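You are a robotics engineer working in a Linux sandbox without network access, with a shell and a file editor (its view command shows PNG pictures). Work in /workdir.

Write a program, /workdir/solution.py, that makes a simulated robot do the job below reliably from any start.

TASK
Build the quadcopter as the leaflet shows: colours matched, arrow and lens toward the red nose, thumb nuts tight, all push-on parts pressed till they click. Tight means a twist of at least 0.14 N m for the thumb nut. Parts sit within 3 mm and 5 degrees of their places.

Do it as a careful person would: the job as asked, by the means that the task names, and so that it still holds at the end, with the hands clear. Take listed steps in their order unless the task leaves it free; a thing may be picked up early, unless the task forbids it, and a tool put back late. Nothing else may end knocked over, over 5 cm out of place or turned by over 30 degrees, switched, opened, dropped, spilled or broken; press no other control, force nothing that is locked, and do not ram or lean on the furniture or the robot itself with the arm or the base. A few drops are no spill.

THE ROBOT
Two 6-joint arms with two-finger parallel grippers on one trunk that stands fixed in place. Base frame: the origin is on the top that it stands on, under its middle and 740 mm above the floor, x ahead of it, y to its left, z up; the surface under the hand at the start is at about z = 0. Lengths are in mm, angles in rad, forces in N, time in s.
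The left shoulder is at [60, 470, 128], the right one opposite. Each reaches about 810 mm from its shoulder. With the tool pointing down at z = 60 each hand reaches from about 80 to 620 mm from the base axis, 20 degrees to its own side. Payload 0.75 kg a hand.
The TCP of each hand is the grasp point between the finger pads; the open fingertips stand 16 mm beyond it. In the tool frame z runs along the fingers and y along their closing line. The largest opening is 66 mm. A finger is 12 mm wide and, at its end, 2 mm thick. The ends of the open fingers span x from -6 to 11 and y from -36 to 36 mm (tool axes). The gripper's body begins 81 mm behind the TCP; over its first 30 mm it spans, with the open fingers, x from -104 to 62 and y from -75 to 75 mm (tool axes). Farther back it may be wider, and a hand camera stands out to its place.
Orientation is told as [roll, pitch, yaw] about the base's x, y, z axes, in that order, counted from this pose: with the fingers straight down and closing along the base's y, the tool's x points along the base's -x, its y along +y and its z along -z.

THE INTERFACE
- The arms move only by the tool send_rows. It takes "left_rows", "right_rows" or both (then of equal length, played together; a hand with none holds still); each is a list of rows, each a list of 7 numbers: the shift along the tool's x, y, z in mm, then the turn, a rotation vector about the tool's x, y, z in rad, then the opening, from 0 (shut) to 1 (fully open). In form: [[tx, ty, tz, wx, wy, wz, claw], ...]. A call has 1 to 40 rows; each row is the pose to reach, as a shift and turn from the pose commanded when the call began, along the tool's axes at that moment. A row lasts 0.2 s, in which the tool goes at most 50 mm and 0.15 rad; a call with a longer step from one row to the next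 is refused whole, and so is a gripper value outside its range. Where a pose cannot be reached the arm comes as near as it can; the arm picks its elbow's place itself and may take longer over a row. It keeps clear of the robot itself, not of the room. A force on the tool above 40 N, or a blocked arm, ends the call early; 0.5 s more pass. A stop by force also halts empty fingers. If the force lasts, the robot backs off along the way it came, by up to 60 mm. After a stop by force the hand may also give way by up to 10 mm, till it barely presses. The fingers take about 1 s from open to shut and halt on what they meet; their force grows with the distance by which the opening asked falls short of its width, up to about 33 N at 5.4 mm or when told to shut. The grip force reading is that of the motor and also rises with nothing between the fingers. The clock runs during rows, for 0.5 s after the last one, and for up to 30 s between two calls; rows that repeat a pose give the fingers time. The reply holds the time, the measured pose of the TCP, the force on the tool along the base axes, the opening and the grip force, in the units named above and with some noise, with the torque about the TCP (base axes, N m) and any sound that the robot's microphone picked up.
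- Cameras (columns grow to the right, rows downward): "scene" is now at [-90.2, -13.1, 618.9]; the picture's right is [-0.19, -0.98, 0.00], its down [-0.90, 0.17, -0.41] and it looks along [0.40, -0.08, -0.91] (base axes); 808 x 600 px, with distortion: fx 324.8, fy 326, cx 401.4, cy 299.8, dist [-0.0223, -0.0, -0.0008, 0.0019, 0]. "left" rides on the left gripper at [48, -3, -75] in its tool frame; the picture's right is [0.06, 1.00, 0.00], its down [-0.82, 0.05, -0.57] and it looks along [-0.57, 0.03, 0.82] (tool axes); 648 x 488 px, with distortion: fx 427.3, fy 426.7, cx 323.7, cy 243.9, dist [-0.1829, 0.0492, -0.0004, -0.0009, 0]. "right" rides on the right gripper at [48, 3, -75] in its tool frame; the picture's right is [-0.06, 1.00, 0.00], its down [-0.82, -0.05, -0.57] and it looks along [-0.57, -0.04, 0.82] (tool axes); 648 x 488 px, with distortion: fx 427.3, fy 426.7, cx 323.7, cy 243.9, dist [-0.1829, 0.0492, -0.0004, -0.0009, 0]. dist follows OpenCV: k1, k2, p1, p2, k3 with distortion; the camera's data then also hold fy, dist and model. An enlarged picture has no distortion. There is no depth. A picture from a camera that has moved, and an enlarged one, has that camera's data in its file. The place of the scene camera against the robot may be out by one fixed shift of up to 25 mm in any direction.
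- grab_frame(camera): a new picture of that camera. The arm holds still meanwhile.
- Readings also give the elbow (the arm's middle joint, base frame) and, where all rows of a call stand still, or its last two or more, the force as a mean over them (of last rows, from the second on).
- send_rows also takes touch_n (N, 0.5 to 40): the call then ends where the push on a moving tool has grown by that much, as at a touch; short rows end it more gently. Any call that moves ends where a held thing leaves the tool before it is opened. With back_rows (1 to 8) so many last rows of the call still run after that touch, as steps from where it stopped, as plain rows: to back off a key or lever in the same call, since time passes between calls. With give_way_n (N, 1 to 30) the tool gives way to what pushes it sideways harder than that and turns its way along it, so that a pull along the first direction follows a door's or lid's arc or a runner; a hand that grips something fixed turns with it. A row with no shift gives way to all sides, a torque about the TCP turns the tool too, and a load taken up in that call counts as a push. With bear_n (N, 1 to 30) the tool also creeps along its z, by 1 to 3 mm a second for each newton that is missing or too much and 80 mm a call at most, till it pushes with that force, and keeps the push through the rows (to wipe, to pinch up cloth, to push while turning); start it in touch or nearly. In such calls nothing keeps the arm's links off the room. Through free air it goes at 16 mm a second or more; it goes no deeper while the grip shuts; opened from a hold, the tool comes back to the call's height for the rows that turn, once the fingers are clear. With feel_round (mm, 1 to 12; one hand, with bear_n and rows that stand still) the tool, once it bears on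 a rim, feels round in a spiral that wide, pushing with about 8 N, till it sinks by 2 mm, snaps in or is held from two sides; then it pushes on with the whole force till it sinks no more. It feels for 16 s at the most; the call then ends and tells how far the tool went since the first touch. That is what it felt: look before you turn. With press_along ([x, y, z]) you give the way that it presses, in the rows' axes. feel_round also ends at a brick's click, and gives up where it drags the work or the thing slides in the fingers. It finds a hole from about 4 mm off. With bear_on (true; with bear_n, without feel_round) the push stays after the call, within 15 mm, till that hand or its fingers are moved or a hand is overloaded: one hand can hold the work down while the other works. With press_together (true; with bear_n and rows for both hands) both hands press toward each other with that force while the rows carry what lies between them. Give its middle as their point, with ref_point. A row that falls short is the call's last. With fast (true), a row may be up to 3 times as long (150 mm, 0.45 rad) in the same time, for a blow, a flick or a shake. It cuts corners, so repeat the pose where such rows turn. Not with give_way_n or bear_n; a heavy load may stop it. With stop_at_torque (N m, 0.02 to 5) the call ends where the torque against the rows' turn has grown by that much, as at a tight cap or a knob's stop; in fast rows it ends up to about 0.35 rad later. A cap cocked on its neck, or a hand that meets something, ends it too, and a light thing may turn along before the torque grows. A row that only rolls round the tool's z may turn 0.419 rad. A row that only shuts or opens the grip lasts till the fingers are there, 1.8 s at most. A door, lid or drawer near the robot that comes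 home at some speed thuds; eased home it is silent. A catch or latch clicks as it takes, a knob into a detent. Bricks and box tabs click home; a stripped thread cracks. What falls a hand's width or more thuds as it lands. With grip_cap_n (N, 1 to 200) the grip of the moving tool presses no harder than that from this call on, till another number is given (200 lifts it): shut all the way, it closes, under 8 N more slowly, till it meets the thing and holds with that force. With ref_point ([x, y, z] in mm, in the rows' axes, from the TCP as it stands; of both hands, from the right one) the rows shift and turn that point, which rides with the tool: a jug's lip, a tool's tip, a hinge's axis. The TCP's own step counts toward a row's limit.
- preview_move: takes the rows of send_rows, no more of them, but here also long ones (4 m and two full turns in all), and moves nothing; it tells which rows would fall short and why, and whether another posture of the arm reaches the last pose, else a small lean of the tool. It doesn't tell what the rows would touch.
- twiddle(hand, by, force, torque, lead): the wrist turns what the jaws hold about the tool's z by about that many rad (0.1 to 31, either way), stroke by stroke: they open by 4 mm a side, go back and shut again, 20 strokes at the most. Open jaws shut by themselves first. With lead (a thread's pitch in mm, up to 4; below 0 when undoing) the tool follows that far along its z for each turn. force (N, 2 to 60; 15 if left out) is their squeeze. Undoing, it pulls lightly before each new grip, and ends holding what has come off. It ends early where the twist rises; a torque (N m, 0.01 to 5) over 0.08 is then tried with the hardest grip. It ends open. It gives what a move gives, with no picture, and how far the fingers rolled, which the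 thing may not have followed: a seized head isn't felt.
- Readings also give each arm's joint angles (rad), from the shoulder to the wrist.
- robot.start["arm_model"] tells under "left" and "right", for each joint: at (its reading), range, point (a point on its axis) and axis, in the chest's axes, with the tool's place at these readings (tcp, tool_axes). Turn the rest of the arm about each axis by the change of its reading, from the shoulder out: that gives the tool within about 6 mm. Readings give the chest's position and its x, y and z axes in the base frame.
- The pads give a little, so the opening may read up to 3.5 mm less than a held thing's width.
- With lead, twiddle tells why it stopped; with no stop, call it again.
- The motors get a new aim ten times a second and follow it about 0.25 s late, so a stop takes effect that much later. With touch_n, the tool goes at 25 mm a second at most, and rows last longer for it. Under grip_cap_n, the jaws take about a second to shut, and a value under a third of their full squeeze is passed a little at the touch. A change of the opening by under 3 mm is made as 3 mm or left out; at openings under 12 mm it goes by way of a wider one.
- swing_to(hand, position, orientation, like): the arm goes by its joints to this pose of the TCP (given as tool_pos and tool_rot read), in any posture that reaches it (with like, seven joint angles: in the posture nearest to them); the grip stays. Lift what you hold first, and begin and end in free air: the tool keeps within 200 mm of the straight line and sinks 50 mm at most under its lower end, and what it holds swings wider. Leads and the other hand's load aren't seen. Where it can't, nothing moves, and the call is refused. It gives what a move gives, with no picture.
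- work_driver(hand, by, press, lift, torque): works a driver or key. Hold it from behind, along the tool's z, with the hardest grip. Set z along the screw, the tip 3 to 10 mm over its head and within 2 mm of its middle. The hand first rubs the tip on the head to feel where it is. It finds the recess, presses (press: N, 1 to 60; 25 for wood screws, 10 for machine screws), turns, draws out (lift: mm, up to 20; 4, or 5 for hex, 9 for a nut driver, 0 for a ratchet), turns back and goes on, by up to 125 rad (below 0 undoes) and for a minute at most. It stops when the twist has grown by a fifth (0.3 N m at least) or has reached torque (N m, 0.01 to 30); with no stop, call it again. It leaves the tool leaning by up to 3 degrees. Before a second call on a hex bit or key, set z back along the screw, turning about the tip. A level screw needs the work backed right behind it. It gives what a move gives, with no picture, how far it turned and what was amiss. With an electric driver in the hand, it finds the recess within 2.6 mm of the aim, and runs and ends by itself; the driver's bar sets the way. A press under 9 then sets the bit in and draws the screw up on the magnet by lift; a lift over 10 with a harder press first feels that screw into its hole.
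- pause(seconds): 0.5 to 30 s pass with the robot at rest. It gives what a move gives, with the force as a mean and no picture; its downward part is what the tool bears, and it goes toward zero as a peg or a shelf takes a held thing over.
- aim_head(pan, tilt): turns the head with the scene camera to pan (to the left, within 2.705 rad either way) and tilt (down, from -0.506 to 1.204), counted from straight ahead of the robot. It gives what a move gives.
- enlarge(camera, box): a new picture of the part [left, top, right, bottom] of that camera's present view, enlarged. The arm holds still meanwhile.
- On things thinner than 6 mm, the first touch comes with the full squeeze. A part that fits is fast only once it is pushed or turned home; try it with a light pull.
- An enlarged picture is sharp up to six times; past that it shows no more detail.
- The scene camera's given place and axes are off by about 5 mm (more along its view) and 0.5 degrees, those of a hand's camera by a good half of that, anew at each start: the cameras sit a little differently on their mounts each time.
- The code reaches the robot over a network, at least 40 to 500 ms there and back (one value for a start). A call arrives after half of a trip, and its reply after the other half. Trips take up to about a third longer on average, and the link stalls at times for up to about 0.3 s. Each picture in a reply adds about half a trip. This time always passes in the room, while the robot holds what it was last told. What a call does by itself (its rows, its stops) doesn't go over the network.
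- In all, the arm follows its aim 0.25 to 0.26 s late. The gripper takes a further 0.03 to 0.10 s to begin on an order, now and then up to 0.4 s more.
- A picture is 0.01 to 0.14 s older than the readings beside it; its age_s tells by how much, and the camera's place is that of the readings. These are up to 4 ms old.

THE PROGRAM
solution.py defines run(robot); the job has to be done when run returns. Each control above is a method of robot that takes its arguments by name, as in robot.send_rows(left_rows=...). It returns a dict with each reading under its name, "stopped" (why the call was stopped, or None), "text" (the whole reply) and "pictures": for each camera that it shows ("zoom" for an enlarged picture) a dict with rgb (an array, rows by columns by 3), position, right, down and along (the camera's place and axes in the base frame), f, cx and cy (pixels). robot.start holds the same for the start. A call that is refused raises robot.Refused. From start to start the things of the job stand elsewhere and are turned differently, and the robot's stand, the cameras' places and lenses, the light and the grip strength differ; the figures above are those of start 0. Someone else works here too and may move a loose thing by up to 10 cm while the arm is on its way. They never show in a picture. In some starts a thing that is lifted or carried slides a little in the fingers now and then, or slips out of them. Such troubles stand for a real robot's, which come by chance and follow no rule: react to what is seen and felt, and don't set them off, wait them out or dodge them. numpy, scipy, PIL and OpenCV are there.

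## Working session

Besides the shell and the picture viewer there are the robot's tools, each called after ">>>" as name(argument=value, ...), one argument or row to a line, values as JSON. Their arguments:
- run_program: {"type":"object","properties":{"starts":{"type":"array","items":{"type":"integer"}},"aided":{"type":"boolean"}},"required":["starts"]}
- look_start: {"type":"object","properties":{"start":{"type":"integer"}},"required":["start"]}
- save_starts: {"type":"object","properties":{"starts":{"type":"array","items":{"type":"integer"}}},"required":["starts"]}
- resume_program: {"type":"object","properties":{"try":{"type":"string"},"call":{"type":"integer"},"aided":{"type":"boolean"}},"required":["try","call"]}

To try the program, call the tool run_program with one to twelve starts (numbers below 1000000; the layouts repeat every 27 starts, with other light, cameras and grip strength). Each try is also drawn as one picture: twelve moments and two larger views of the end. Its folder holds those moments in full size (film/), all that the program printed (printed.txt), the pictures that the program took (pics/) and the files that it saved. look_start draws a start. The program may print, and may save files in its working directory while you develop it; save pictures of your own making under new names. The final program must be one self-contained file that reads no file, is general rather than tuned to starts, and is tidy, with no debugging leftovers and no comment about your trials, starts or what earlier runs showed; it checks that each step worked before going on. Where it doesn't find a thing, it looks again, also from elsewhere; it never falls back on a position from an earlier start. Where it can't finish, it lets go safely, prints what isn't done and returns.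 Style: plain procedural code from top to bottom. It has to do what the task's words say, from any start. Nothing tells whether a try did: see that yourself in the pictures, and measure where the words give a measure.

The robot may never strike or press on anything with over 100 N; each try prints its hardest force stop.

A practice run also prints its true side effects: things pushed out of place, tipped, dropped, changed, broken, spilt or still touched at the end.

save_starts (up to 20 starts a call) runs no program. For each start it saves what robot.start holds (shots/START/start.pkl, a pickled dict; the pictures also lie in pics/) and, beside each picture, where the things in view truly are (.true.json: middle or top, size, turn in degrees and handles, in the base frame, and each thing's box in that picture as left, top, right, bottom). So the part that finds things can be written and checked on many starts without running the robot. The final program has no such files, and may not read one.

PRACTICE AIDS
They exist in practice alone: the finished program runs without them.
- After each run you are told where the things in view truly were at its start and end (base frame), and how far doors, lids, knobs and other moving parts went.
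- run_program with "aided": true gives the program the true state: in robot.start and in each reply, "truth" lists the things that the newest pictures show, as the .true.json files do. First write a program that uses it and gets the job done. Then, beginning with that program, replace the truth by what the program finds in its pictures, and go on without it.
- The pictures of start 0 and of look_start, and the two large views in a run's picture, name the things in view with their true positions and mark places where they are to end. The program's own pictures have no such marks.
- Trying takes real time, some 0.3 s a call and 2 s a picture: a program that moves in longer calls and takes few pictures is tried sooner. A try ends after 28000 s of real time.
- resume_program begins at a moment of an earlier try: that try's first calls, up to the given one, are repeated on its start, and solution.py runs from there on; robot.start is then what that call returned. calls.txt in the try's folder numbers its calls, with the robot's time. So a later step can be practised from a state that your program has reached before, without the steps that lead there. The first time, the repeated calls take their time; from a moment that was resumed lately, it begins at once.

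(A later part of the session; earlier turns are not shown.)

```bash
cd /workdir/dev; sed -n 1100,1480p src.py
```

```text
    """Takes the tool up, across and down to a true pose."""
    start, end = w["aim"][hand], reading_for(w, hand, goal)
    stops = [start, lifted(hand, start), lifted(hand, end)]
    if norm(gap(start, end) * (1, 1, 0, 200, 200, 200)) > 90:
        stops[2:2] = [in_the_clear(hand, stop) for stop in stops[1:]]
    aims = [aim for k, (a, b) in enumerate(zip(stops, stops[1:])) if norm(a - b) > 0.01 for aim in leg(hand, a, b, k == 0)]
    last = aim_to_reach(w, hand, goal, joints_for(hand, stops[-1]))
    follow(w, hand, aims + leg(hand, stops[-1], last, True), opening)


def station(hand, inward, reach, height, tilt=0.0, roll=0.0):
    """A pose by the waist's turn toward the middle, the distance from the shoulder and the lean outward."""
    side = 1 if hand == "right" else -1
    return (shift(*SHOULDER[hand][:2]) @ turn(0, 0, side * inward) @ shift(reach, 0, height) @ turn(0, -tilt, 0)
            @ FINGERS_DOWN @ turn(0, 0, -side * roll))


def bend_elbow(w, hand):
    """Draws in an arm that is stretched so far that rows could fold its elbow the wrong way."""
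    if w["reply"][hand + "_joint angles"][3] < 0.45:
        goal = station(hand, 0.6, 330, 260)
        waist, shoulder, elbow, _, wrist, _ = joints_for(hand, goal).tolist()
        take_reply(w, hand, w["robot"].swing_to(hand=hand, position=goal[:3, 3].tolist(), orientation=[0.0, 0.0, waist],
                                                like=[-waist, shoulder, 0.0, elbow, 0.0, wrist, 0.0]), True)
        say('swung', w["reply"][hand + "_joint angles"])  #D


def park(w, hand):
    goal = station(hand, 0, 280, 260)
    if tool_reading(w, hand)[2, 3] > 230 and norm(tool_reading(w, hand)[:3, 3] - goal[:3, 3]) > 50:
        follow(w, hand, leg(hand, w["aim"][hand], goal, False))
    elif norm(tool_reading(w, hand)[:3, 3] - goal[:3, 3]) > 50:
        travel(w, hand, goal)


def make_room_for(w, hand):
    park(w, HANDS[1 - HANDS.index(hand)])


# ---------------------------------------------------------------- planning

CELL, CORNER_OF_MAP, MAP_SIZE = 2.0, np.array([-160.0, -840.0]), (840, 500)
LEAFLET_GRID = np.stack(np.meshgrid(np.arange(400, 700, 6.0), np.arange(-360, 361, 6.0), 0.0), -1)[:, :, 0]
LEAFLET_HEIGHT, LEAFLET_LEAN = 270.0, 0.42
POLE, ROOM = (20.0, 0.0), 14.0
# points on the gripper, and how far the robot keeps them from the axis of the arm's base
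FLANKS = [(0, 0, -30), *product((-20, 20), (-80, 80), [-70]), (-104, 0, -81), (-104, 0, -111)]
OFF_BASE = np.array([158, 103, 103, 103, 103, 120, 120])
# how much more a strained posture counts at a seat than on the table
SEAT_CARE = 2.5
# per kind: where the fingertips go (x, z), the width between them, and the turns of the hand that will do
ROUND = np.arange(12) * PI / 6
GRIPS = dict(body=(0, 2, 59.6, (0, PI)), arm=(17.8, 1.5, 18.1, (0, PI)), deck=(4, 4.8, 35.7, (0, PI)),
             nut=(0, 5, 19.6, ROUND), controller=(0, 6.5, 30, ROUND[::3]), canopy=(0, 5, 42, ROUND[::3]),
             battery=(0, 13, 30, (0, PI)), camera=(0, 8, 20, (0, PI)), antenna=(0, 37, 13.7, ROUND),
             propeller=(0, 3, 14.9, (0, PI, 0.35, -0.35, PI + 0.35, PI - 0.35)))
# where a tipped part is pinched (x, z, width) to turn it upright, with the fingers closing along its x or its y
ENDWISE = dict(arm=(MOTOR_REACH, 21, 25.9), propeller=(0, 16.5, 14.4), camera=(4.6, 14, 29.2))
SIDEWAYS = dict(nut=(0, 8, 19.6), antenna=(0, 41, 13.7), camera=(0, 11, 20))


def note_free_mat(w, shot):
    """Marks the mat that a picture shows at the back of the table; the leaflet stands on the rest."""
    seen = apply(inv(shot["camera"]), LEAFLET_GRID)
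    rays = np.clip(seen[..., :2] / np.maximum(seen[..., 2:], 1), -1.3, 1.3)
    pixels = (to_pixels(shot["pics"][0], rays) / 2).astype(np.float32)
    w["free"] |= cv2.remap(shot["mat"].astype(np.uint8), pixels, None, cv2.INTER_NEAREST)


def cells(points):
    return np.clip(np.round((points[..., :2] - CORNER_OF_MAP) / CELL), 0, np.array(MAP_SIZE[::-1]) - 1).astype(np.int32)


def height_maps(w, *but):
    """The heights of all that stands on the table, widened by a small, a middling and a large margin."""
    heights = np.zeros(MAP_SIZE, np.float32)
    shapes = [apply(part["pose"], s["points"]) for part in lying(w, *but) for s in part["solids"]]
    shapes += [drum(56, 0, 30, *POLE), drum(34, 0, 900, *POLE)]
    shapes += [drum(r, 0, z, *SHOULDER[hand][:2]) for hand in HANDS for r, z in ((104, 25), (70, 200))]
    for points in sorted(shapes, key=lambda points: points[:, 2].max()):
        cv2.fillConvexPoly(heights, cv2.convexHull(cells(points)), float(points[:, 2].max()))
    covered = 1 - cv2.morphologyEx(w["free"], cv2.MORPH_OPEN, np.ones((3, 3)))
    covered = cv2.morphologyEx(covered, cv2.MORPH_OPEN, np.ones((25, 9)))
    covered[:, 36::-1] = np.cumprod(covered[:, 36::-1], 1)
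    covered *= covered[:, [36]]
    col, row = cells(LEAFLET_GRID).transpose(2, 0, 1)
    leaflet = np.zeros_like(heights)
    leaflet[row, col] = np.minimum(np.cumsum(covered, 1) * 6 / LEAFLET_LEAN, LEAFLET_HEIGHT) * covered
    heights = np.maximum(heights, cv2.dilate(leaflet, np.ones((11, 11))))
    return np.array([cv2.dilate(heights, cv2.getStructuringElement(cv2.MORPH_ELLIPSE, (n, n))) for n in (3, 7, 15)])


@cache
def hand_points(opening):
    """Points on the fingers, and on the rail, camera block and wrist as they sweep on the approach, in the tool's frame."""
    grid = np.mgrid[0:1:4j, 0:1:2j, 0:1:12j].reshape(3, -1).T
    low, high = np.array([(-1, 0, 16), (9.5, 2, 16)]), np.array([(-28, 0, -60), (24, 50, -60)])
    across = np.c_[grid[:, :2], np.zeros(len(grid))]
    tip, root = (ends[0] + across * (ends[1] - ends[0]) for ends in (low, high))
    finger = tip + (root - tip) * grid[:, 2:] ** 1.5 + (0, opening / 2, 0)
    boxes = [np.mgrid[x0:x1:6j, -y:y:7j, z0:z1:3j].reshape(3, -1).T
             for x0, x1, y, z0, z1 in ((-34, 34, 78, -62, -185), (-104, -34, 26, -70, -195), (34, 62, 24, -70, -175),
                                       (-35, 35, 35, -160, -305))]
    return np.vstack([finger, finger * (1, -1, 1), *boxes])


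def strain(hand, tool):
    """What a pose costs the arm: nothing in the middle of its range, infinitely much beyond it."""
    wrist, joints = wrist_of(hand, tool), joints_for(hand, tool)
    room, reach = np.minimum(joints - JOINT_LOW, JOINT_HIGH - joints), norm(wrist[:2])
    to_pole = POLE - SHOULDER[hand][:2]
    past_pole = norm(to_pole - wrist[:2] * np.clip(to_pole @ wrist[:2] / reach ** 2, 0, 1))
    if norm(wrist) > 594 or room.min() < 0.12 or joints[4] < 0.3 or abs(joints[3]) > 2 or reach < 178 or past_pole < 90:
        return np.inf
    off_base = (norm(apply(tool, FLANKS)[:, :2] - SHOULDER[hand][:2], axis=1) - OFF_BASE).min()
    excess = np.array([(norm(wrist) - 520) / 50, (norm(wrist) - 555) / 14, (230 - reach) / 30, (130 - past_pole) / 20,
                       (10 - off_base) / 5])
    return (np.maximum(excess, 0) ** 2).sum() + max(0.4 - room.min(), 0) * 4


def crowding(maps, points):
    """What it costs that the points come near other things."""
    col, row = cells(points).T
    touching, close, near = (maps[:, row, col] > points[:, 2]).any(1)
    return np.inf if touching or points[:, 2].min() < 0.4 else 3 * close + 0.7 * near


def is_upright(pose):
    return pose[2, 2] > 0.9


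def is_endwise(part, hold):
    return part["kind"] in ENDWISE and abs(hold[0, 1]) > 0.8


def pinch_of(part, hold):
    """Where this hold pinches the part (x, z), and how wide the part is there."""
    return (ENDWISE if is_endwise(part, hold) else GRIPS)[part["kind"]][:3]


def turning_holds(part, pose, loose):
    """The ways to take a tipped part, leaning so that the opposite lean turns it toward upright; loose ones needn't."""
    down, found = -pose[2, :3], []
    cants = (0, 0.14, -0.14, 0.28, -0.28) if loose and part["kind"] not in ("camera", "propeller") else (0,)
    for pinches, axis in ((ENDWISE, np.eye(3)[0]), (SIDEWAYS, np.eye(3)[1])):
        if part["kind"] not in pinches or abs(down @ axis) > 0.3:
            continue
        x, z, _ = pinches[part["kind"]]
        plumb = np.eye(4)
        plumb[:3, :3] = np.c_[unit(np.cross(axis, down)), axis, unit(down - axis * (down @ axis))]
        for lean, side, yaw, cant in product((0.79, 0.92, 0.66, 0.3, 0.02), (1, -1), (0, PI), cants):
            hold = shift(x, 0, z) @ turn(0, 0, cant) @ plumb @ turn(0, side * lean, 0) @ turn(0, 0, yaw) @ shift(2 * UP - TIP)
            if lean > 0.6 and hold[2, 2] < down[2] - 0.15:
                found.append((abs(lean - 0.79) + 10 * abs(cant) + 0.5 * (hold[:3, 0] @ down > 0), hold))
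            elif loose and (lean > 0.1 or side > 0):
                found.append((1 + 2 * lean + 10 * abs(cant), hold))
    return found


def holds(part, pose, loose):
    """The ways to take a part: (cost, the tool's pose in the part's frame); loose ones do for carrying only."""
    if not is_upright(pose):
        return turning_holds(part, pose, loose)
    x, z, width, yaws = GRIPS[part["kind"]]
    cants, found = (0, 0.14, -0.14, 0.28, -0.28) if loose else (0,), []
    leans = (0, 0.17, -0.17, 0.35, -0.35, 0.55, -0.55)[:7 if loose else 1 if part["kind"] == "nut" else 5]
    for yaw, lean, cant in product(yaws, leans, cants):
        rise = 5 * abs(lean) + (width / 2 + 8) * abs(cant)
        height = max(z, 1.5 + rise) if loose else z + rise
        cost = 12 * lean ** 2 + 2 * abs(lean) + 25 * abs(cant) + (part["kind"] == "propeller") * abs(np.sin(yaw))
        if height + (width / 2) * abs(cant) < min(top_of(part), 9 if part["kind"] in ("arm", "deck", "body") else 99) - 1:
            found.append((cost, shift(x, 0, height) @ turn(0, 0, yaw) @ turn(cant, lean, 0) @ FINGERS_DOWN @ shift(-TIP)))
    return found


def clear_opening(part, hold):
    return min(pinch_of(part, hold)[2] + 13, FULL_OPENING)


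def pose_cost(maps, hand, tool, points, care=1.0):
    cost = care * strain(hand, tool)
    return cost + crowding(maps, apply(tool, points)) if cost < np.inf else cost


def takings(maps, part, pose, loose):
    """The feasible ways to take a part at this pose: (cost, hand, hold), the cheapest first."""
    ways = []
    for cost, hold in holds(part, pose, loose):
        points = hand_points(clear_opening(part, hold))
        for hand in HANDS:
            tried = sum(np.exp(-2 * norm(gap(hold, failed)[3:])) for other, failed in part["failed"] if other == hand)
            ways.append((cost + 2 * tried ** 2.5 + pose_cost(maps, hand, pose @ hold, points), hand, hold))
    return sorted((way for way in ways if way[0] < np.inf), key=lambda way: way[0])


def carryings(maps, part, ways, goals, care=1.0):
    """Each of these takings with each goal that it can bring the part to: (cost, hand, hold, goal)."""
    plans = [(cost + pose_cost(maps, hand, goal @ hold, hand_points(pinch_of(part, hold)[2] + 5), care), hand, hold, goal)
             for cost, hand, hold in ways for goal in goals]
    return sorted((plan for plan in plans if plan[0] < np.inf), key=lambda plan: plan[0])


def direct_plans(maps, part, pose, goals):
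    """The ways to bring a part from this pose straight to one of its seats."""
    return carryings(maps, part, takings(maps, part, pose, False)[:16], goals, SEAT_CARE) if is_upright(pose) else []


def least_cost(maps, part, goals, hands=HANDS):
    """What it costs at best to put the part on its seat, if it could be held in any way."""
    ways = [(cost, hand, hold) for cost, hold in holds(part, np.eye(4), False) for hand in hands]
    plans = carryings(maps, part, ways, goals[:4], SEAT_CARE)
    return plans[0][0] if plans else np.inf


def seats(kind, corner):
    """The poses in the body's frame that a part of this kind may end in."""
    if kind in TRAYS:
        seat = shift(TRAYS[kind], 0, DECK_TOP)
    elif kind == "deck":
        seat = shift(0, 0, DECK_TOP - 4)
    else:
        x, z = dict(arm=(0, 8), nut=(0, DECK_TOP), propeller=(MOTOR_REACH, 36.2))[kind]
        seat = CORNERS[corner] @ shift(STUD_CIRCLE + x, 0, z)
    yaws = dict(nut=ROUND, antenna=ROUND, propeller=ROUND, canopy=ROUND[::3], battery=(0, PI)).get(kind, (0,))
    return [seat @ turn(0, 0, yaw) for yaw in yaws]


def stretch(hand, places):
    """A rough cost of working at these places."""
    reach = norm(np.asarray(places)[..., :2] - SHOULDER[hand][:2], axis=-1)
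    return (np.maximum(reach - 470, 0) / 60) ** 2 + (np.maximum(250 - reach, 0) / 40) ** 2


def footprint(site, points):
    """How far the points on the table lie outside the finished drone at this site."""
    x, y = np.abs(apply(inv(site), points)[..., :2]).T
    along = np.clip((x + y) / 2, 0, 78)
    return np.minimum(np.hypot(x - along, y - along) - 14, np.hypot(np.maximum(x - 72, 0), y) - 26)


def corners_of(part):
    return apply(part["pose"], np.vstack([s["points"][::3] for s in part["solids"]]))


def apart(part, other):
    return norm(corners_of(part)[:, None, :2] - corners_of(other)[None, :, :2], axis=2).min()


def clearance(site, kind, points, extra):
    """The room between the points and the drone at this site, which may swing round a little as its nuts come tight."""
    margin = 20 + extra * (1 + (kind == "propeller"))
    return np.minimum(footprint(site, points), footprint(site @ turn(0, 0, -0.018 * extra), points)) - margin


def on_site(site, part, extra=0.0):
    return clearance(site, part["kind"], corners_of(part), extra).min() < 0


def site_cost(site):
    """How awkward the drone is to work on there."""
    motors = np.array([apply(site @ corner, (STUD_CIRCLE + MOTOR_REACH, 0, 0)) for corner in CORNERS])
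    studs = np.array([apply(site @ corner, (STUD_CIRCLE, 0, 0)) for corner in CORNERS])
    places = np.vstack([motors, studs, apply(site, [(x, 0, 0) for x in set(TRAYS.values())])])
    near_pole = np.maximum(np.repeat([135, 170, 135], 4) - norm(places[:, :2] - POLE, axis=1), 0) / 15
    either = np.minimum(*(stretch(hand, places) for hand in HANDS))
    return (near_pole ** 2).sum() + either.sum() + 0.25 * sum(stretch(hand, places).sum() for hand in HANDS)


def choose_site(w):
    """The place to build the drone: in reach of both hands and with little to clear away."""
    sites = [w["body"]["pose"]] + [shift(x, y) @ turn(0, 0, yaw) for x in range(190, 261, 14) for y in range(-45, 46, 15)
                                   for yaw in np.arange(24) * PI / 12]
    costs = np.array([site_cost(site) for site in sites]) - 1.5 * (np.arange(len(sites)) == 0)
    return sites[min(np.argsort(costs)[:200],
                     key=lambda k: costs[k] + 1.2 * sum(on_site(sites[k], part, ROOM) for part in lying(w, w["body"])))]


def free_spots(w, maps, part, start, hands, onward):
    """A few roomy spots on the table for one of the hands to lay the part on; onward: each hand's cost at the seat."""
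    spots = np.mgrid[110:470:20, -400:401:20, 0:1].reshape(3, -1).T.astype(float)
    col, row = cells(spots).T
    room = cv2.distanceTransform((maps[0] == 0).astype(np.uint8), cv2.DIST_L2, 3)[row, col] * CELL
    site = w["body"]["pose"] if w["body"].get("built") else w["site"]
    room = np.minimum(room, clearance(site, part["kind"], spots, ROOM) + 10) - min(part["radius"], 60)
    cost = (np.min([stretch(hand, spots) for hand in hands], 0) + np.maximum(35 - room, 0) ** 2 / 200
            + np.min([2 * stretch(hand, spots) + min(onward[hand], 99) for hand in HANDS], 0)
            + norm(spots - start, axis=1) / 600 + np.where(room < 10, np.inf, 0))
    chosen = []
    while len(chosen) < 5 and cost.min() < np.inf:
        chosen.append(spots[cost.argmin()])
        cost[norm(spots - chosen[-1], axis=1) < 50] = np.inf
    return chosen


def layings(part, spot):
    """The part on the spot, turned various ways: resting as it did, or else more upright."""
    rests = [rest for rest in part["rests"] if rest[2, 2] > part["rest"][2, 2] + 0.15] + [part["rest"]]
    return [shift(spot) @ turn(0, 0, yaw) @ rest for rest in rests for yaw in np.arange(8) * PI / 4]


def onward_cost(maps, part, pose, goals):
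    """What it will cost to bring a part on from this pose to its seat; for a tipped one, turning it up comes first."""
    plans = direct_plans(maps, part, pose, goals) if is_upright(pose) else takings(maps, part, pose, False)
    cost = min(plans[0][0], 40) if plans else 40
    return cost if is_upright(part["pose"]) else cost / 4 + 15 * (not is_upright(pose)) + 15 * (pose[2, 2] < -0.5)


def relay_plans(w, maps, part, goals):
    """The ways to lay a part down elsewhere, with what the rest of its way would cost added."""
    ways, plans = takings(maps, part, part["pose"], True), []
    ways = ways[:8] + [way for way in ways[8:] if abs(way[2][2, 2]) < 0.97][:12]
    onward = {hand: least_cost(maps, part, goals, [hand]) for hand in HANDS}
    for spot in free_spots(w, maps, part, part["pose"][:3, 3], {hand for _, hand, _ in ways}, onward) if ways else []:
        for pose in layings(part, spot):
            for cost, *plan in carryings(maps, part, ways, [pose])[:1]:
                plans.append((cost + onward_cost(maps, part, pose, goals), *plan))
    return sorted(plans, key=lambda plan: plan[0])


# ---------------------------------------------------------------- looking for parts

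# waist's turn toward the middle, distance from the shoulder, lean outward
LOOKOUTS = [(-0.26, 420, 0.61), (0.44, 420, 0.61), (1.08, 430, 0.61), (1.36, 270, 0.61), (0.61, 260, 0.52), (-0.17, 260, 0.52)]


def expect_tipping(w, part):
    """From now on this part and its like are also looked for as they may lie after a fall."""
    downs = LAID_OUT.get(part["kind"], [-UP]) + TIPPED.get(part["kind"], [])
    for twin in w["parts"]:
        if alike(twin, part):
            twin["rests"] = [resting(twin["solids"], down) for down in downs]


def lose(part, where):
    """Takes a part off the map, to be looked for from there outward."""
    part.update(place="table", pose=None, merit=0.0, last=where, sought=False)


def find_drone(w, shot):
    """Looks for the partly built drone around its last place."""
    body = w["body"]
    merit, pose, information = best_match(w, shot, body, all_turns(body, body["last"], body["rest"]), 140)
    if merit > 0.14:
        put_on_map(w, body, pose)
        learn(w, shot, body, pose, information)


def look_out(w, hand, goal):
    make_room_for(w, hand)
    if tool_reading(w, hand)[2, 3] < 230:
        park(w, hand)
    follow(w, hand, leg(hand, w["aim"][hand], goal, False), FULL_OPENING)
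    shot = take_shot(w, hand)
    if w["body"].get("built") and w["body"]["pose"] is None:
        find_drone(w, shot)
    if not w["body"].get("built") or w["body"]["pose"] is not None:
        take_stock(w, shot)
    dbg_pic(shot, 'lookout', [(p["solids"], p["pose"]) for p in lying(w)])  #D
    return shot


def lookouts(w, scatter=0.0):
    """The poses from which the free hands overlook the table; scatter varies them."""
    return [(hand, station(hand, inward + 0.08 * a, reach + 25 * b, 330 - 40 * abs(a), tilt, 2.85))
            for hand in HANDS if not w["held"][hand] for inward, reach, tilt in LOOKOUTS
            for a, b in [scatter * np.random.uniform(-1, 1, 2)]]


def survey(w):
    """Maps the whole table."""
    for hand in HANDS:
        bend_elbow(w, hand)
    for hand, goal in lookouts(w):
        note_free_mat(w, look_out(w, hand, goal))
    w["surveyed"] = True
    say('missing', [name_of(p) for p in w["parts"] if p["pose"] is None]); checkpoint(w, 'survey')  #D


def search(w, part):
    """Looks for a part that is not on the map, first near its last place; failing that, it may be on its seat."""
    part["sought"] = True
```

```bash
cd /workdir/dev; sed -n 1480,1870p src.py
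```

```text
    part["sought"] = True
    for hand, goal in sorted(lookouts(w, 1.0), key=lambda lookout: norm(lookout[1][:2, 3] - part["last"][:2])):
        look_out(w, hand, goal)
        if part["pose"] is not None:
            return
    expect_tipping(w, part)
    if "ideal" in part and on_seat(w, part["kind"], part["corner"]) is None:
        part.update(place="drone", seat=part["ideal"])
        rebuild_drone(w)
    raise Setback(f"the {name_of(part)} is not to be seen on the table")


def overlook(w, hand, part, tool):
    """A pose drawn back from the tool's at a part, and aside where there is room, so that the camera sees all of it."""
    view = (tool @ w["mount"][hand])[:3, 2]
    too_flat = max(np.arccos(-view[2]) - 1.0, 0)
    steeper = tool @ shift(TIP) @ turn(0, too_flat, 0) @ shift(-TIP)
    back = attainable(hand, within_reach(hand, steeper @ shift(0, 0, -75)), tool, 0.1)
    aside = within_reach(hand, shift(min(0.6 * part["radius"], 50) * level(tool[:3, 0])) @ back, 590)
    return aside if pose_cost(height_maps(w), hand, aside, hand_points(FULL_OPENING)) < 4 else back


def look_at(w, hand, part):
    return take_shot(w, hand, middle_of(part), part["radius"] + 14)


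def shows_boss(shot, nut, pose):
    """Whether the ring of a nut's underside is to be seen where this pose has it."""
    boss = [s for s in nut["solids"] if s["colour"] == "boss"]
    return fit(shot["pics"][1:], shot["camera"], boss, pose, [0.3] * 3 + [0.001] * 3, reaches=(6, 4))[1] > 0.3


def confirm(w, shot, part):
    """Makes sure from nearby that a part lies as the map has it; else corrects the map and gives up the move."""
    where, raised = middle_of(part), part["pose"][2, 3] > part["rest"][2, 3] + 3
    if len(part["rests"]) > 1 and part["kind"] != "antenna": w["about"] = part; dump(w, shot, 'tipped')  #D
    merit, pose = 1.0, part["pose"]
    if not raised and not part.get("built"):
        matches = [best_match(w, shot, part, all_turns(part, where, rest), 25, part["pose"]) for rest in part["rests"]]
        if part["kind"] == "nut" and len(matches) > 1 and matches[-1][0]:
            del matches[0 if shows_boss(shot, part, matches[-1][1]) else -1]
        merit, pose, information = max(matches, key=lambda match: match[0])
    if merit > 0.15:
        if norm(apply(pose, part["middle"]) - where) > 14 or not turned_alike(part, pose, part["pose"]):
            put_on_map(w, part, pose)
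            learn(w, shot, part, pose, information)
            raise Setback(f"the {name_of(part)} lies otherwise than it did")
        if raised:
            observe(w, shot, w["body"])
        else:
            doubt(w, part, [3, 3, 0, 0, 0, 0.05])
        if observe(w, shot, part, 0 if raised else 15):
            return
    lose(part, where)
    if part is not w["body"]:
        take_stock(w, shot)
    raise Setback(f"the {name_of(part)} is not where it was")


# ---------------------------------------------------------------- handling

def squared(part, grip):
    """The grip as the flat fingers allow it: the gripped faces parallel to them and midway between them."""
    x, z, _ = pinch_of(part, inv(grip))
    across = grip[:3, :3] @ part["across"]
    pinch = apply(grip, (x, 0, z))
    return shift(pinch * (1, 0, 1)) @ turn(np.cross(across, (0, 1, 0))) @ shift(-pinch) @ grip


def fit_grip(w, shot, part, least):
    """Measures how the held part sits in the fingers, also if it has slid or tipped there.

    Against a poor background the grip is left as it was, so long as it shows with the least quality asked.
    """
    others, results = in_the_way(w, shot, part, shot["tool"]), []
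    swivel = 0.08 if part["kind"] == "propeller" or is_endwise(part, inv(part["grip"])) else 0.005
    for slide, tip in product((0, 5, 10), (0, 0.2, -0.2, 0.5, -0.5)):
        spread = [4 if results else 2, 0.3, 4, swivel if abs(part["grip"][2, 2]) < 0.85 else 0.005, 0.12, swivel]
        pose = shot["tool"] @ shift(TIP) @ turn(0, tip, 0) @ shift(slide * UP - TIP) @ squared(part, part["grip"])
        found = fit(shot["pics"][:1], shot["camera"], part["solids"], pose, spread, others, (20, 10, 5), shot["tool"])[0]
        found, quality, count, _ = fit(shot["pics"], shot["camera"], part["solids"], found, spread, others, (8, 4), shot["tool"], pose)
        grip = inv(shot["tool"]) @ found
        change = gap(part["grip"] @ shift(part["middle"]), grip @ shift(part["middle"]))
        unlikely = max(norm(change[:3]) + 25 * norm(change[3:]) - 3, 0)
        results.append((quality * min(1, count / 20) / (1 + 0.025 * unlikely), grip))
        if results[0][0] > 0.45:
            break
    merit, grip = max(results, key=lambda result: result[0])
    say('grip', name_of(part), 'q', merit, len(results), 'change', deg(gap(part["grip"], grip)), 'open', w["reply"][shot["hand"] + "_opening"])  #D
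    if len(results) > 1 or norm(gap(part["grip"], grip)[:3]) > 2 or part["kind"] == "battery": dump(w, shot, 'grip')  #D
    if merit > 0.3:
        part["grip"] = grip
    elif results[0][0] < least:
        raise Setback(f"the {name_of(part)} is not made out in the fingers")


def gripping(w, hand, width):
    return -4.5 < w["reply"][hand + "_opening"] - width < 2.5


def pick(w, hand, part, hold):
    """Takes a part and lifts it."""
    make_room_for(w, hand)
    part["failed"].append((hand, hold))
    if len(part["failed"]) > 2:
        expect_tipping(w, part)
    travel(w, hand, overlook(w, hand, part, part["pose"] @ hold), FULL_OPENING)
    shot = look_at(w, hand, part)
    dbg_pic(shot, 'look1', [(part["solids"], part["pose"])])  #D
    confirm(w, shot, part)
    for other in lying(w, part):
        if norm(middle_of(other) - middle_of(part)) < 130 and in_view(shot, middle_of(other)):
            observe(w, shot, other, 0 if other is w["body"] else 10)
    clear = 8 + min(16 - apply(inv(hold), part["solids"][0]["points"])[:, 2].min(), 22) if is_upright(part["pose"]) else 25
    move_to(w, hand, part["pose"] @ hold @ shift(0, 0, -clear - 14), clear_opening(part, hold))
    move_to(w, hand, part["pose"] @ hold @ shift(0, 0, -clear))
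    shot = look_at(w, hand, part)
    dbg_pic(shot, 'look2', [(part["solids"], part["pose"])])  #D
    if not is_upright(part["pose"]): dump(w, shot, 'tipped2')  #D
    if not observe(w, shot, part, least=0.35 if is_upright(part["pose"]) else 0.25):
        confirm(w, shot, part)
    steer(w, hand, TIP, part["pose"] @ hold, 0.9, 5)
    set_jaws(w, hand, 0)
    say('closed', w["reply"][hand + "_opening"], w["reply"][hand + "_grasp_force"], deg(gap(true_tool(w, hand), part["pose"] @ hold)))  #D
    if not gripping(w, hand, pinch_of(part, hold)[2]):
        raise Setback(f"the fingers missed the {name_of(part)}")
    tool = true_tool(w, hand)
    part["across"] = level(hold[:3, 1])
    part["grip"] = squared(part, inv(tool) @ part["pose"])
    part.update(pose=None, place="hand")
    w["held"][hand] = part
    if at_its_seat(w, hand) and is_caught(w, hand):
        part["fast"] = part["kind"] not in (*LAID_ON, "nut")
        count_as_on(w, hand)
        raise Setback(f"the {name_of(part)} holds on to the drone")
    move_to(w, hand, within_reach(hand, shift(0, 0, 45) @ tool))
    shot = take_shot(w, hand, apply(true_tool(w, hand) @ part["grip"], part["middle"]), part["radius"] + 8)
    dbg_pic(shot, 'held', [(part["solids"], shot["tool"] @ part["grip"])])  #D
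    fit_grip(w, shot, part, 0.15)


def let_go(w, hand, rise):
    """Opens the fingers a little and draws them back."""
    w["held"][hand] = None
    if w["claw"][hand] == 0:
        set_jaws(w, hand, w["reply"][hand + "_opening"] + 8)
    tool = true_tool(w, hand)
    sink(w, hand, TIP, -25 * tool[:3, 2], 5)
    move_to(w, hand, within_reach(hand, tool @ shift(0, 0, -rise)))


def set_down(w, hand, part, goal):
    """Lays the held part on the table and looks how it has come to lie."""
    travel(w, hand, within_reach(hand, shift(0, 0, 35) @ goal @ inv(part["grip"])))
    fit_grip(w, take_shot(w, hand), part, 0)
    tool = goal @ inv(part["grip"])
    move_to(w, hand, shift(0, 0, 12) @ tool)
    point = apply(part["grip"], part["middle"])
    steer(w, hand, point, shift(0, 0, 4) @ tool, 3, 8)
    sink(w, hand, point, -7 * UP)
    part.update(place="table", failed=[])
    put_on_map(w, part, true_tool(w, hand) @ part["grip"], (5, 5, 0.15, 0.003, 0.003, 0.1))
    let_go(w, hand, 55)
    move_to(w, hand, overlook(w, hand, part, tool), FULL_OPENING)
    shot = look_at(w, hand, part)
    dbg_pic(shot, 'down', [(part["solids"], part["pose"])])  #D
    confirm(w, shot, part)


def shunt_plans(w, part):
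    """The ways to set the drone down clear of a part that lies too close to it to be taken."""
    body, maps = w["body"], height_maps(w, w["body"])
    goals = [shift(x, y) @ body["pose"] @ turn(0, 0, yaw)
             for x, y in product(range(-100, 101, 20), repeat=2) for yaw in (0, 0.3, -0.3)]
    goals = [goal for goal in goals
             if not on_site(goal, part, ROOM) and not any(on_site(goal, other) for other in lying(w, body))]
    return carryings(maps, body, takings(maps, body, body["pose"], True), sorted(goals, key=site_cost)[:3])


def carry(w, part, plans):
    """Lays a part elsewhere on the table by the best of the plans; with none, it makes room around the part."""
    if not plans:
        neighbours = [other for other in lying(w, part, w["body"]) if apart(part, other) < 45]
        options = [(relay_plans(w, height_maps(w, other), other, goals_of(w, other)), other)
                   for other in sorted(neighbours, key=lambda other: apart(part, other))[:3]]
        plans, part = next((option for option in options if option[0]), ([], part))
    if not plans and part is not w["body"] and apart(part, w["body"]) < 45:
        plans, part = shunt_plans(w, part), w["body"]
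    if not plans:
        raise Setback(f"no way is found to move the {name_of(part)}")
    _, hand, hold, goal = plans[0]
    say('===== carry', name_of(part), round(plans[0][0], 1), hand, middle_of(part), goal[:2, 3])  #D
    pick(w, hand, part, hold)
    set_down(w, hand, part, goal)


# ---------------------------------------------------------------- fitting parts to the drone

# per kind: how far above its seat it first meets the drone, and below what height it has gone on
ENTRY = dict(arm=(20.8, 2.2), deck=(11.8, 2.2), nut=(7.8, 5.3), controller=(4.5, 3.2), canopy=(5, 3.6), battery=(10, 5),
             camera=(4.5, 3.2), antenna=(8.4, 5.5), propeller=(8, 4.5))
LAID_ON = ("arm", "deck")
# how far aside a part has strayed from its seat; how low an unturned nut comes only if it has missed its stud
STRAYED, BESIDE_THE_STUD = 5.5, 1.8
BESIDE = [(0, 0), (0, 0), (1, 1), (-1, -1), (1, -1), (-1, 1)]


def fitted(w, *but):
    return [part for part in w["parts"] if part["place"] == "drone" and not any(part is other for other in but)]


def on_seat(w, kind, corner):
    return next((part for part in fitted(w) if (part["kind"], part["corner"]) == (kind, corner)), None)


def base_of(w, part):
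    """The part that carries this one's seat, if that is not the body."""
    if part["kind"] == "propeller":
        return on_seat(w, "arm", part["corner"])
    return on_seat(w, "deck", None) if part["kind"] in TRAYS else None


def rebuild_drone(w):
    """Makes the body's model that of the drone as far as it is built."""
    solids = [solid(apply(part["seat"], s["points"]), s["colour"]) for part in fitted(w) for s in part["solids"]]
    w["body"].update(bulk(w["body"]["bare"] + solids), built=bool(solids))


def fit_on_drone(w, shot, part, seat, spread, reaches=(8, 4)):
    """Measures where a part sits on the drone, starting from this seat; gives that and the fit's quality."""
    body = w["body"]
    others = [(body["bare"], body["pose"]), *((other["solids"], body["pose"] @ other["seat"]) for other in fitted(w, part)),
              *in_the_way(w, shot, body, body["pose"])]
    pose = body["pose"] @ seat
    found = fit(shot["pics"][:1], shot["camera"], part["solids"], pose, spread, others, reaches)[0]
    found, quality, count, _ = fit(shot["pics"], shot["camera"], part["solids"], found, spread, others, (6, 4), prior=pose)
    return inv(body["pose"]) @ found, quality * min(1, count / 20)


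def settle(w, part, seat):
    """Notes where a part sits within the play of its holes, and how high while it is not yet home."""
    off, laid_on = inv(part["ideal"]) @ seat, part["kind"] in LAID_ON
    slack, height = 0.8 if laid_on else 1.5, 0 if laid_on or part["fast"] else max(off[2, 3], 0)
    part["seat"] = part["ideal"] @ shift(*np.clip(off[:2, 3], -slack, slack), height) @ turn(0, 0, yaw_of(off))
    rebuild_drone(w)


def watch_drone(w, shot):
    """Finds the drone near its place on the map, or else takes it off the map."""
    body = w["body"]
    if observe(w, shot, body):
        return
    dump(w, shot, 'nodrone')  #D
    pivot = shift(shot["tool"][:3, 3])
    turned = [pivot @ turn(0, 0, yaw) @ inv(pivot) @ body["pose"] for yaw in np.arange(-4, 5) * 0.12]
    put_on_map(w, body, best_match(w, shot, body, turned, 25)[1], spread=(3, 3, 0.15, 0.003, 0.003, 0.03))
    remainder = TERMS[shot["hand"]][20:]
    w["cov"][remainder, remainder] += (4 * ERROR_SPREAD[20:]) ** 2
    if observe(w, shot, body, least=0.15):
        return
    lose(body, middle_of(body))
    raise Setback("the drone is not where it was")


def target_of(w, part, base_seat=None):
    """Where the part has to go, given how the part that carries it sits."""
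    base = base_of(w, part)
    if base is None:
        return w["body"]["pose"] @ part["ideal"]
    return w["body"]["pose"] @ (base["seat"] if base_seat is None else base_seat) @ inv(base["ideal"]) @ part["ideal"]


def sight_seat(w, hand, part, close=True):
    """Looks at the held part and its seat in one picture; gives the seat's pose."""
    between = (target_of(w, part)[:3, 3] + apply(true_tool(w, hand) @ part["grip"], part["middle"])) / 2
    shot = take_shot(w, hand, between if close else None, part["radius"] + 22)
    fit_grip(w, shot, part, 0.15 * close)
    before = inv(shot["camera"]) @ target_of(w, part)  #D
    watch_drone(w, shot)
    base, seat = base_of(w, part), None
    if base is not None:
        seat, quality = fit_on_drone(w, shot, base, base["seat"], [0.6, 0.6, 0.3, 0.004, 0.004, 0.02], (6, 3))
        say('base', quality, deg(gap(base["seat"], seat)))  #D
        seat = seat if quality > 0.25 else base["seat"]
        settle(w, base, seat)
    say('seat moved', deg(gap(shot["camera"] @ before, target_of(w, part, seat))))  #D
    dbg_pic(shot, 'seat', [(w["body"]["solids"], w["body"]["pose"]), (part["solids"], shot["tool"] @ part["grip"])])  #D
    target = target_of(w, part, seat)
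    tool = target @ inv(part["grip"])
    if norm(wrist_of(hand, tool)) > 599 or -tool[2, 2] < np.cos(0.12 if part["kind"] == "nut" else 0.6):
        raise Setback(f"the {name_of(part)} cannot reach its seat as it is held")
    return target


def vantage(w, hand, part, target):
    """A pose above and near the seat from which the camera sees enough of the drone past the held part."""
    body, pic, tool, choices = w["body"], w["lens"][hand], target @ inv(part["grip"]), []
    rise, maps = max(top_of(body) + 18 - target[2, 3], 30), height_maps(w)
    for x, y in np.mgrid[-70:71:35, -70:71:35].reshape(2, -1).T:
        pose = within_reach(hand, shift(x * level(tool[:3, 0]) + y * level(tool[:3, 1]) + rise * UP) @ tool, 585)
        view = inv(pose @ w["mount"][hand])
        hiding = [(fingers(GRIPS[part["kind"]][2]), view @ pose), (part["solids"], view @ pose @ part["grip"])]
        rim = outline(pic, body["solids"], view @ body["pose"], hiding, 12)
        inside = in_frame(pic, to_pixels(pic, rim["rays"]), 40)
        slopes = edge_slopes(view, body["pose"], rim["points"][inside], rim["normals"][inside], pic["f"])[2]
        cov = inv(slopes.T @ slopes + np.diag(1 / np.square([5, 5, 5, 0.02, 0.02, 0.1])))
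        across = lever(target[:3, 3] - body["pose"][:3, 3])[:2]
        error = np.sqrt(np.trace(across @ cov @ across.T) + cov[5, 5] * min(part["radius"], 50) ** 2)
        choices.append((error + 0.002 * np.hypot(x, y) + 0.3 * min(pose_cost(maps, hand, pose, hand_points(40)), 20), pose))
    return min(choices, key=lambda choice: choice[0])[1]


def sight_closely(w, hand, part, target, height):
    """Looks at the seat from this height over it; the deck, which hides the drone, goes a little aside for that."""
    tool = target @ inv(part["grip"])
    if part["kind"] == "deck":
        move_to(w, hand, shift(0, 0, 24) @ tool)
        move_to(w, hand, shift(30 * level(tool[:3, 0]) + 24 * UP) @ tool)
    elif height:
        move_to(w, hand, shift(0, 0, height) @ tool)
    return sight_seat(w, hand, part)


def line_up(w, hand, part):
    """Brings the held part to just over its seat; gives the seat's pose."""
    mouth = ENTRY[part["kind"]][0]
    over = vantage(w, hand, part, target_of(w, part))
    travel(w, hand, over)
    target = sight_seat(w, hand, part, close=False)
    tool = target @ inv(part["grip"])
    move_to(w, hand, within_reach(hand, shift(0, 0, over[2, 3] - tool[2, 3]) @ tool))
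    target = sight_closely(w, hand, part, target, mouth + 11)
    steer(w, hand, part["grip"][:3, 3], shift(0, 0, mouth + 2.5) @ target @ inv(part["grip"]), 0.7, 3)
    say('at mouth', deg(gap(shift(0, 0, mouth + 2.5) @ target, true_tool(w, hand) @ part["grip"])))  #D
    return target


def height_over(w, hand, part, place):
    return (true_tool(w, hand) @ part["grip"])[2, 3] - place[2]


def circle(w, hand, point):
    """Circles lightly on the rim that holds the tool's point up, so that the part can drop in."""
    centre = apply(true_tool(w, hand), point) - 1.2 * UP
    places = [centre + radius * np.array([np.cos(a), np.sin(a), 0]) for radius in (2, 3, 4) for a in np.arange(6) * PI / 3]
    send(w, hand, shifts_to(w, hand, point, places + [centre] * 2), free=False)
    doubt(w, w["body"], [2, 2, 0, 0, 0, 0.03])


def tipped_in_fingers(w, hand, part):
    before = part["grip"]
    fit_grip(w, take_shot(w, hand), part, 0)
    return norm(gap(before, part["grip"])[3:]) > 0.15


def lower(w, hand, part, place):
    """Lowers the part toward the place till it is held up; gives its height over the place, or infinity if it strays."""
    point, (mouth, enough), centre, circled = part["grip"][:3, 3], ENTRY[part["kind"]], place, False
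    height = wanted = height_over(w, hand, part, place)
    while wanted > -3:
        wanted -= 1.7 if wanted < 6 or wanted > mouth - 4 else 3.5
        step_to(w, hand, point, centre + wanted * UP, free=wanted > mouth + 0.5)
        height = height_over(w, hand, part, place)
        say('   lower', wanted, apply(true_tool(w, hand), point) - place)  #D
        if height - wanted > 2.6:
            press(w, hand, point, 4)
            before, height = height, height_over(w, hand, part, place)
            say('   nudge', apply(true_tool(w, hand), point) - place)  #D
            if before - height < 0.8:
                if circled or height < enough:
                    break
                circle(w, hand, point)
                say('   CIRCLE', apply(true_tool(w, hand), point) - place)  #D
                if height_over(w, hand, part, place) < height - 1:
                    centre = np.r_[apply(true_tool(w, hand), point)[:2], place[2]]
                circled = True
            wanted = height_over(w, hand, part, place)
        if part["kind"] == "nut" and height < BESIDE_THE_STUD:
            return np.inf
    if part["kind"] == "nut" and circled and tipped_in_fingers(w, hand, part):
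        return np.inf
    return height if norm((apply(true_tool(w, hand), point) - place)[:2]) < STRAYED else np.inf


def is_caught(w, hand):
    """Lifts the held part a little; if the drone comes up with it, lets both down again and tells so."""
    body, before, seat = w["body"], true_tool(w, hand), w["held"][hand]["ideal"]
    sink(w, hand, TIP, 10 * UP)
    shot = take_shot(w, hand)
    moved = shot["tool"] @ inv(before)
    fits = [refine(w, shot, body, pose, (4, 4, 4, 0.08, 0.08, 0.08)) for pose in (body["pose"], moved @ body["pose"])]
```

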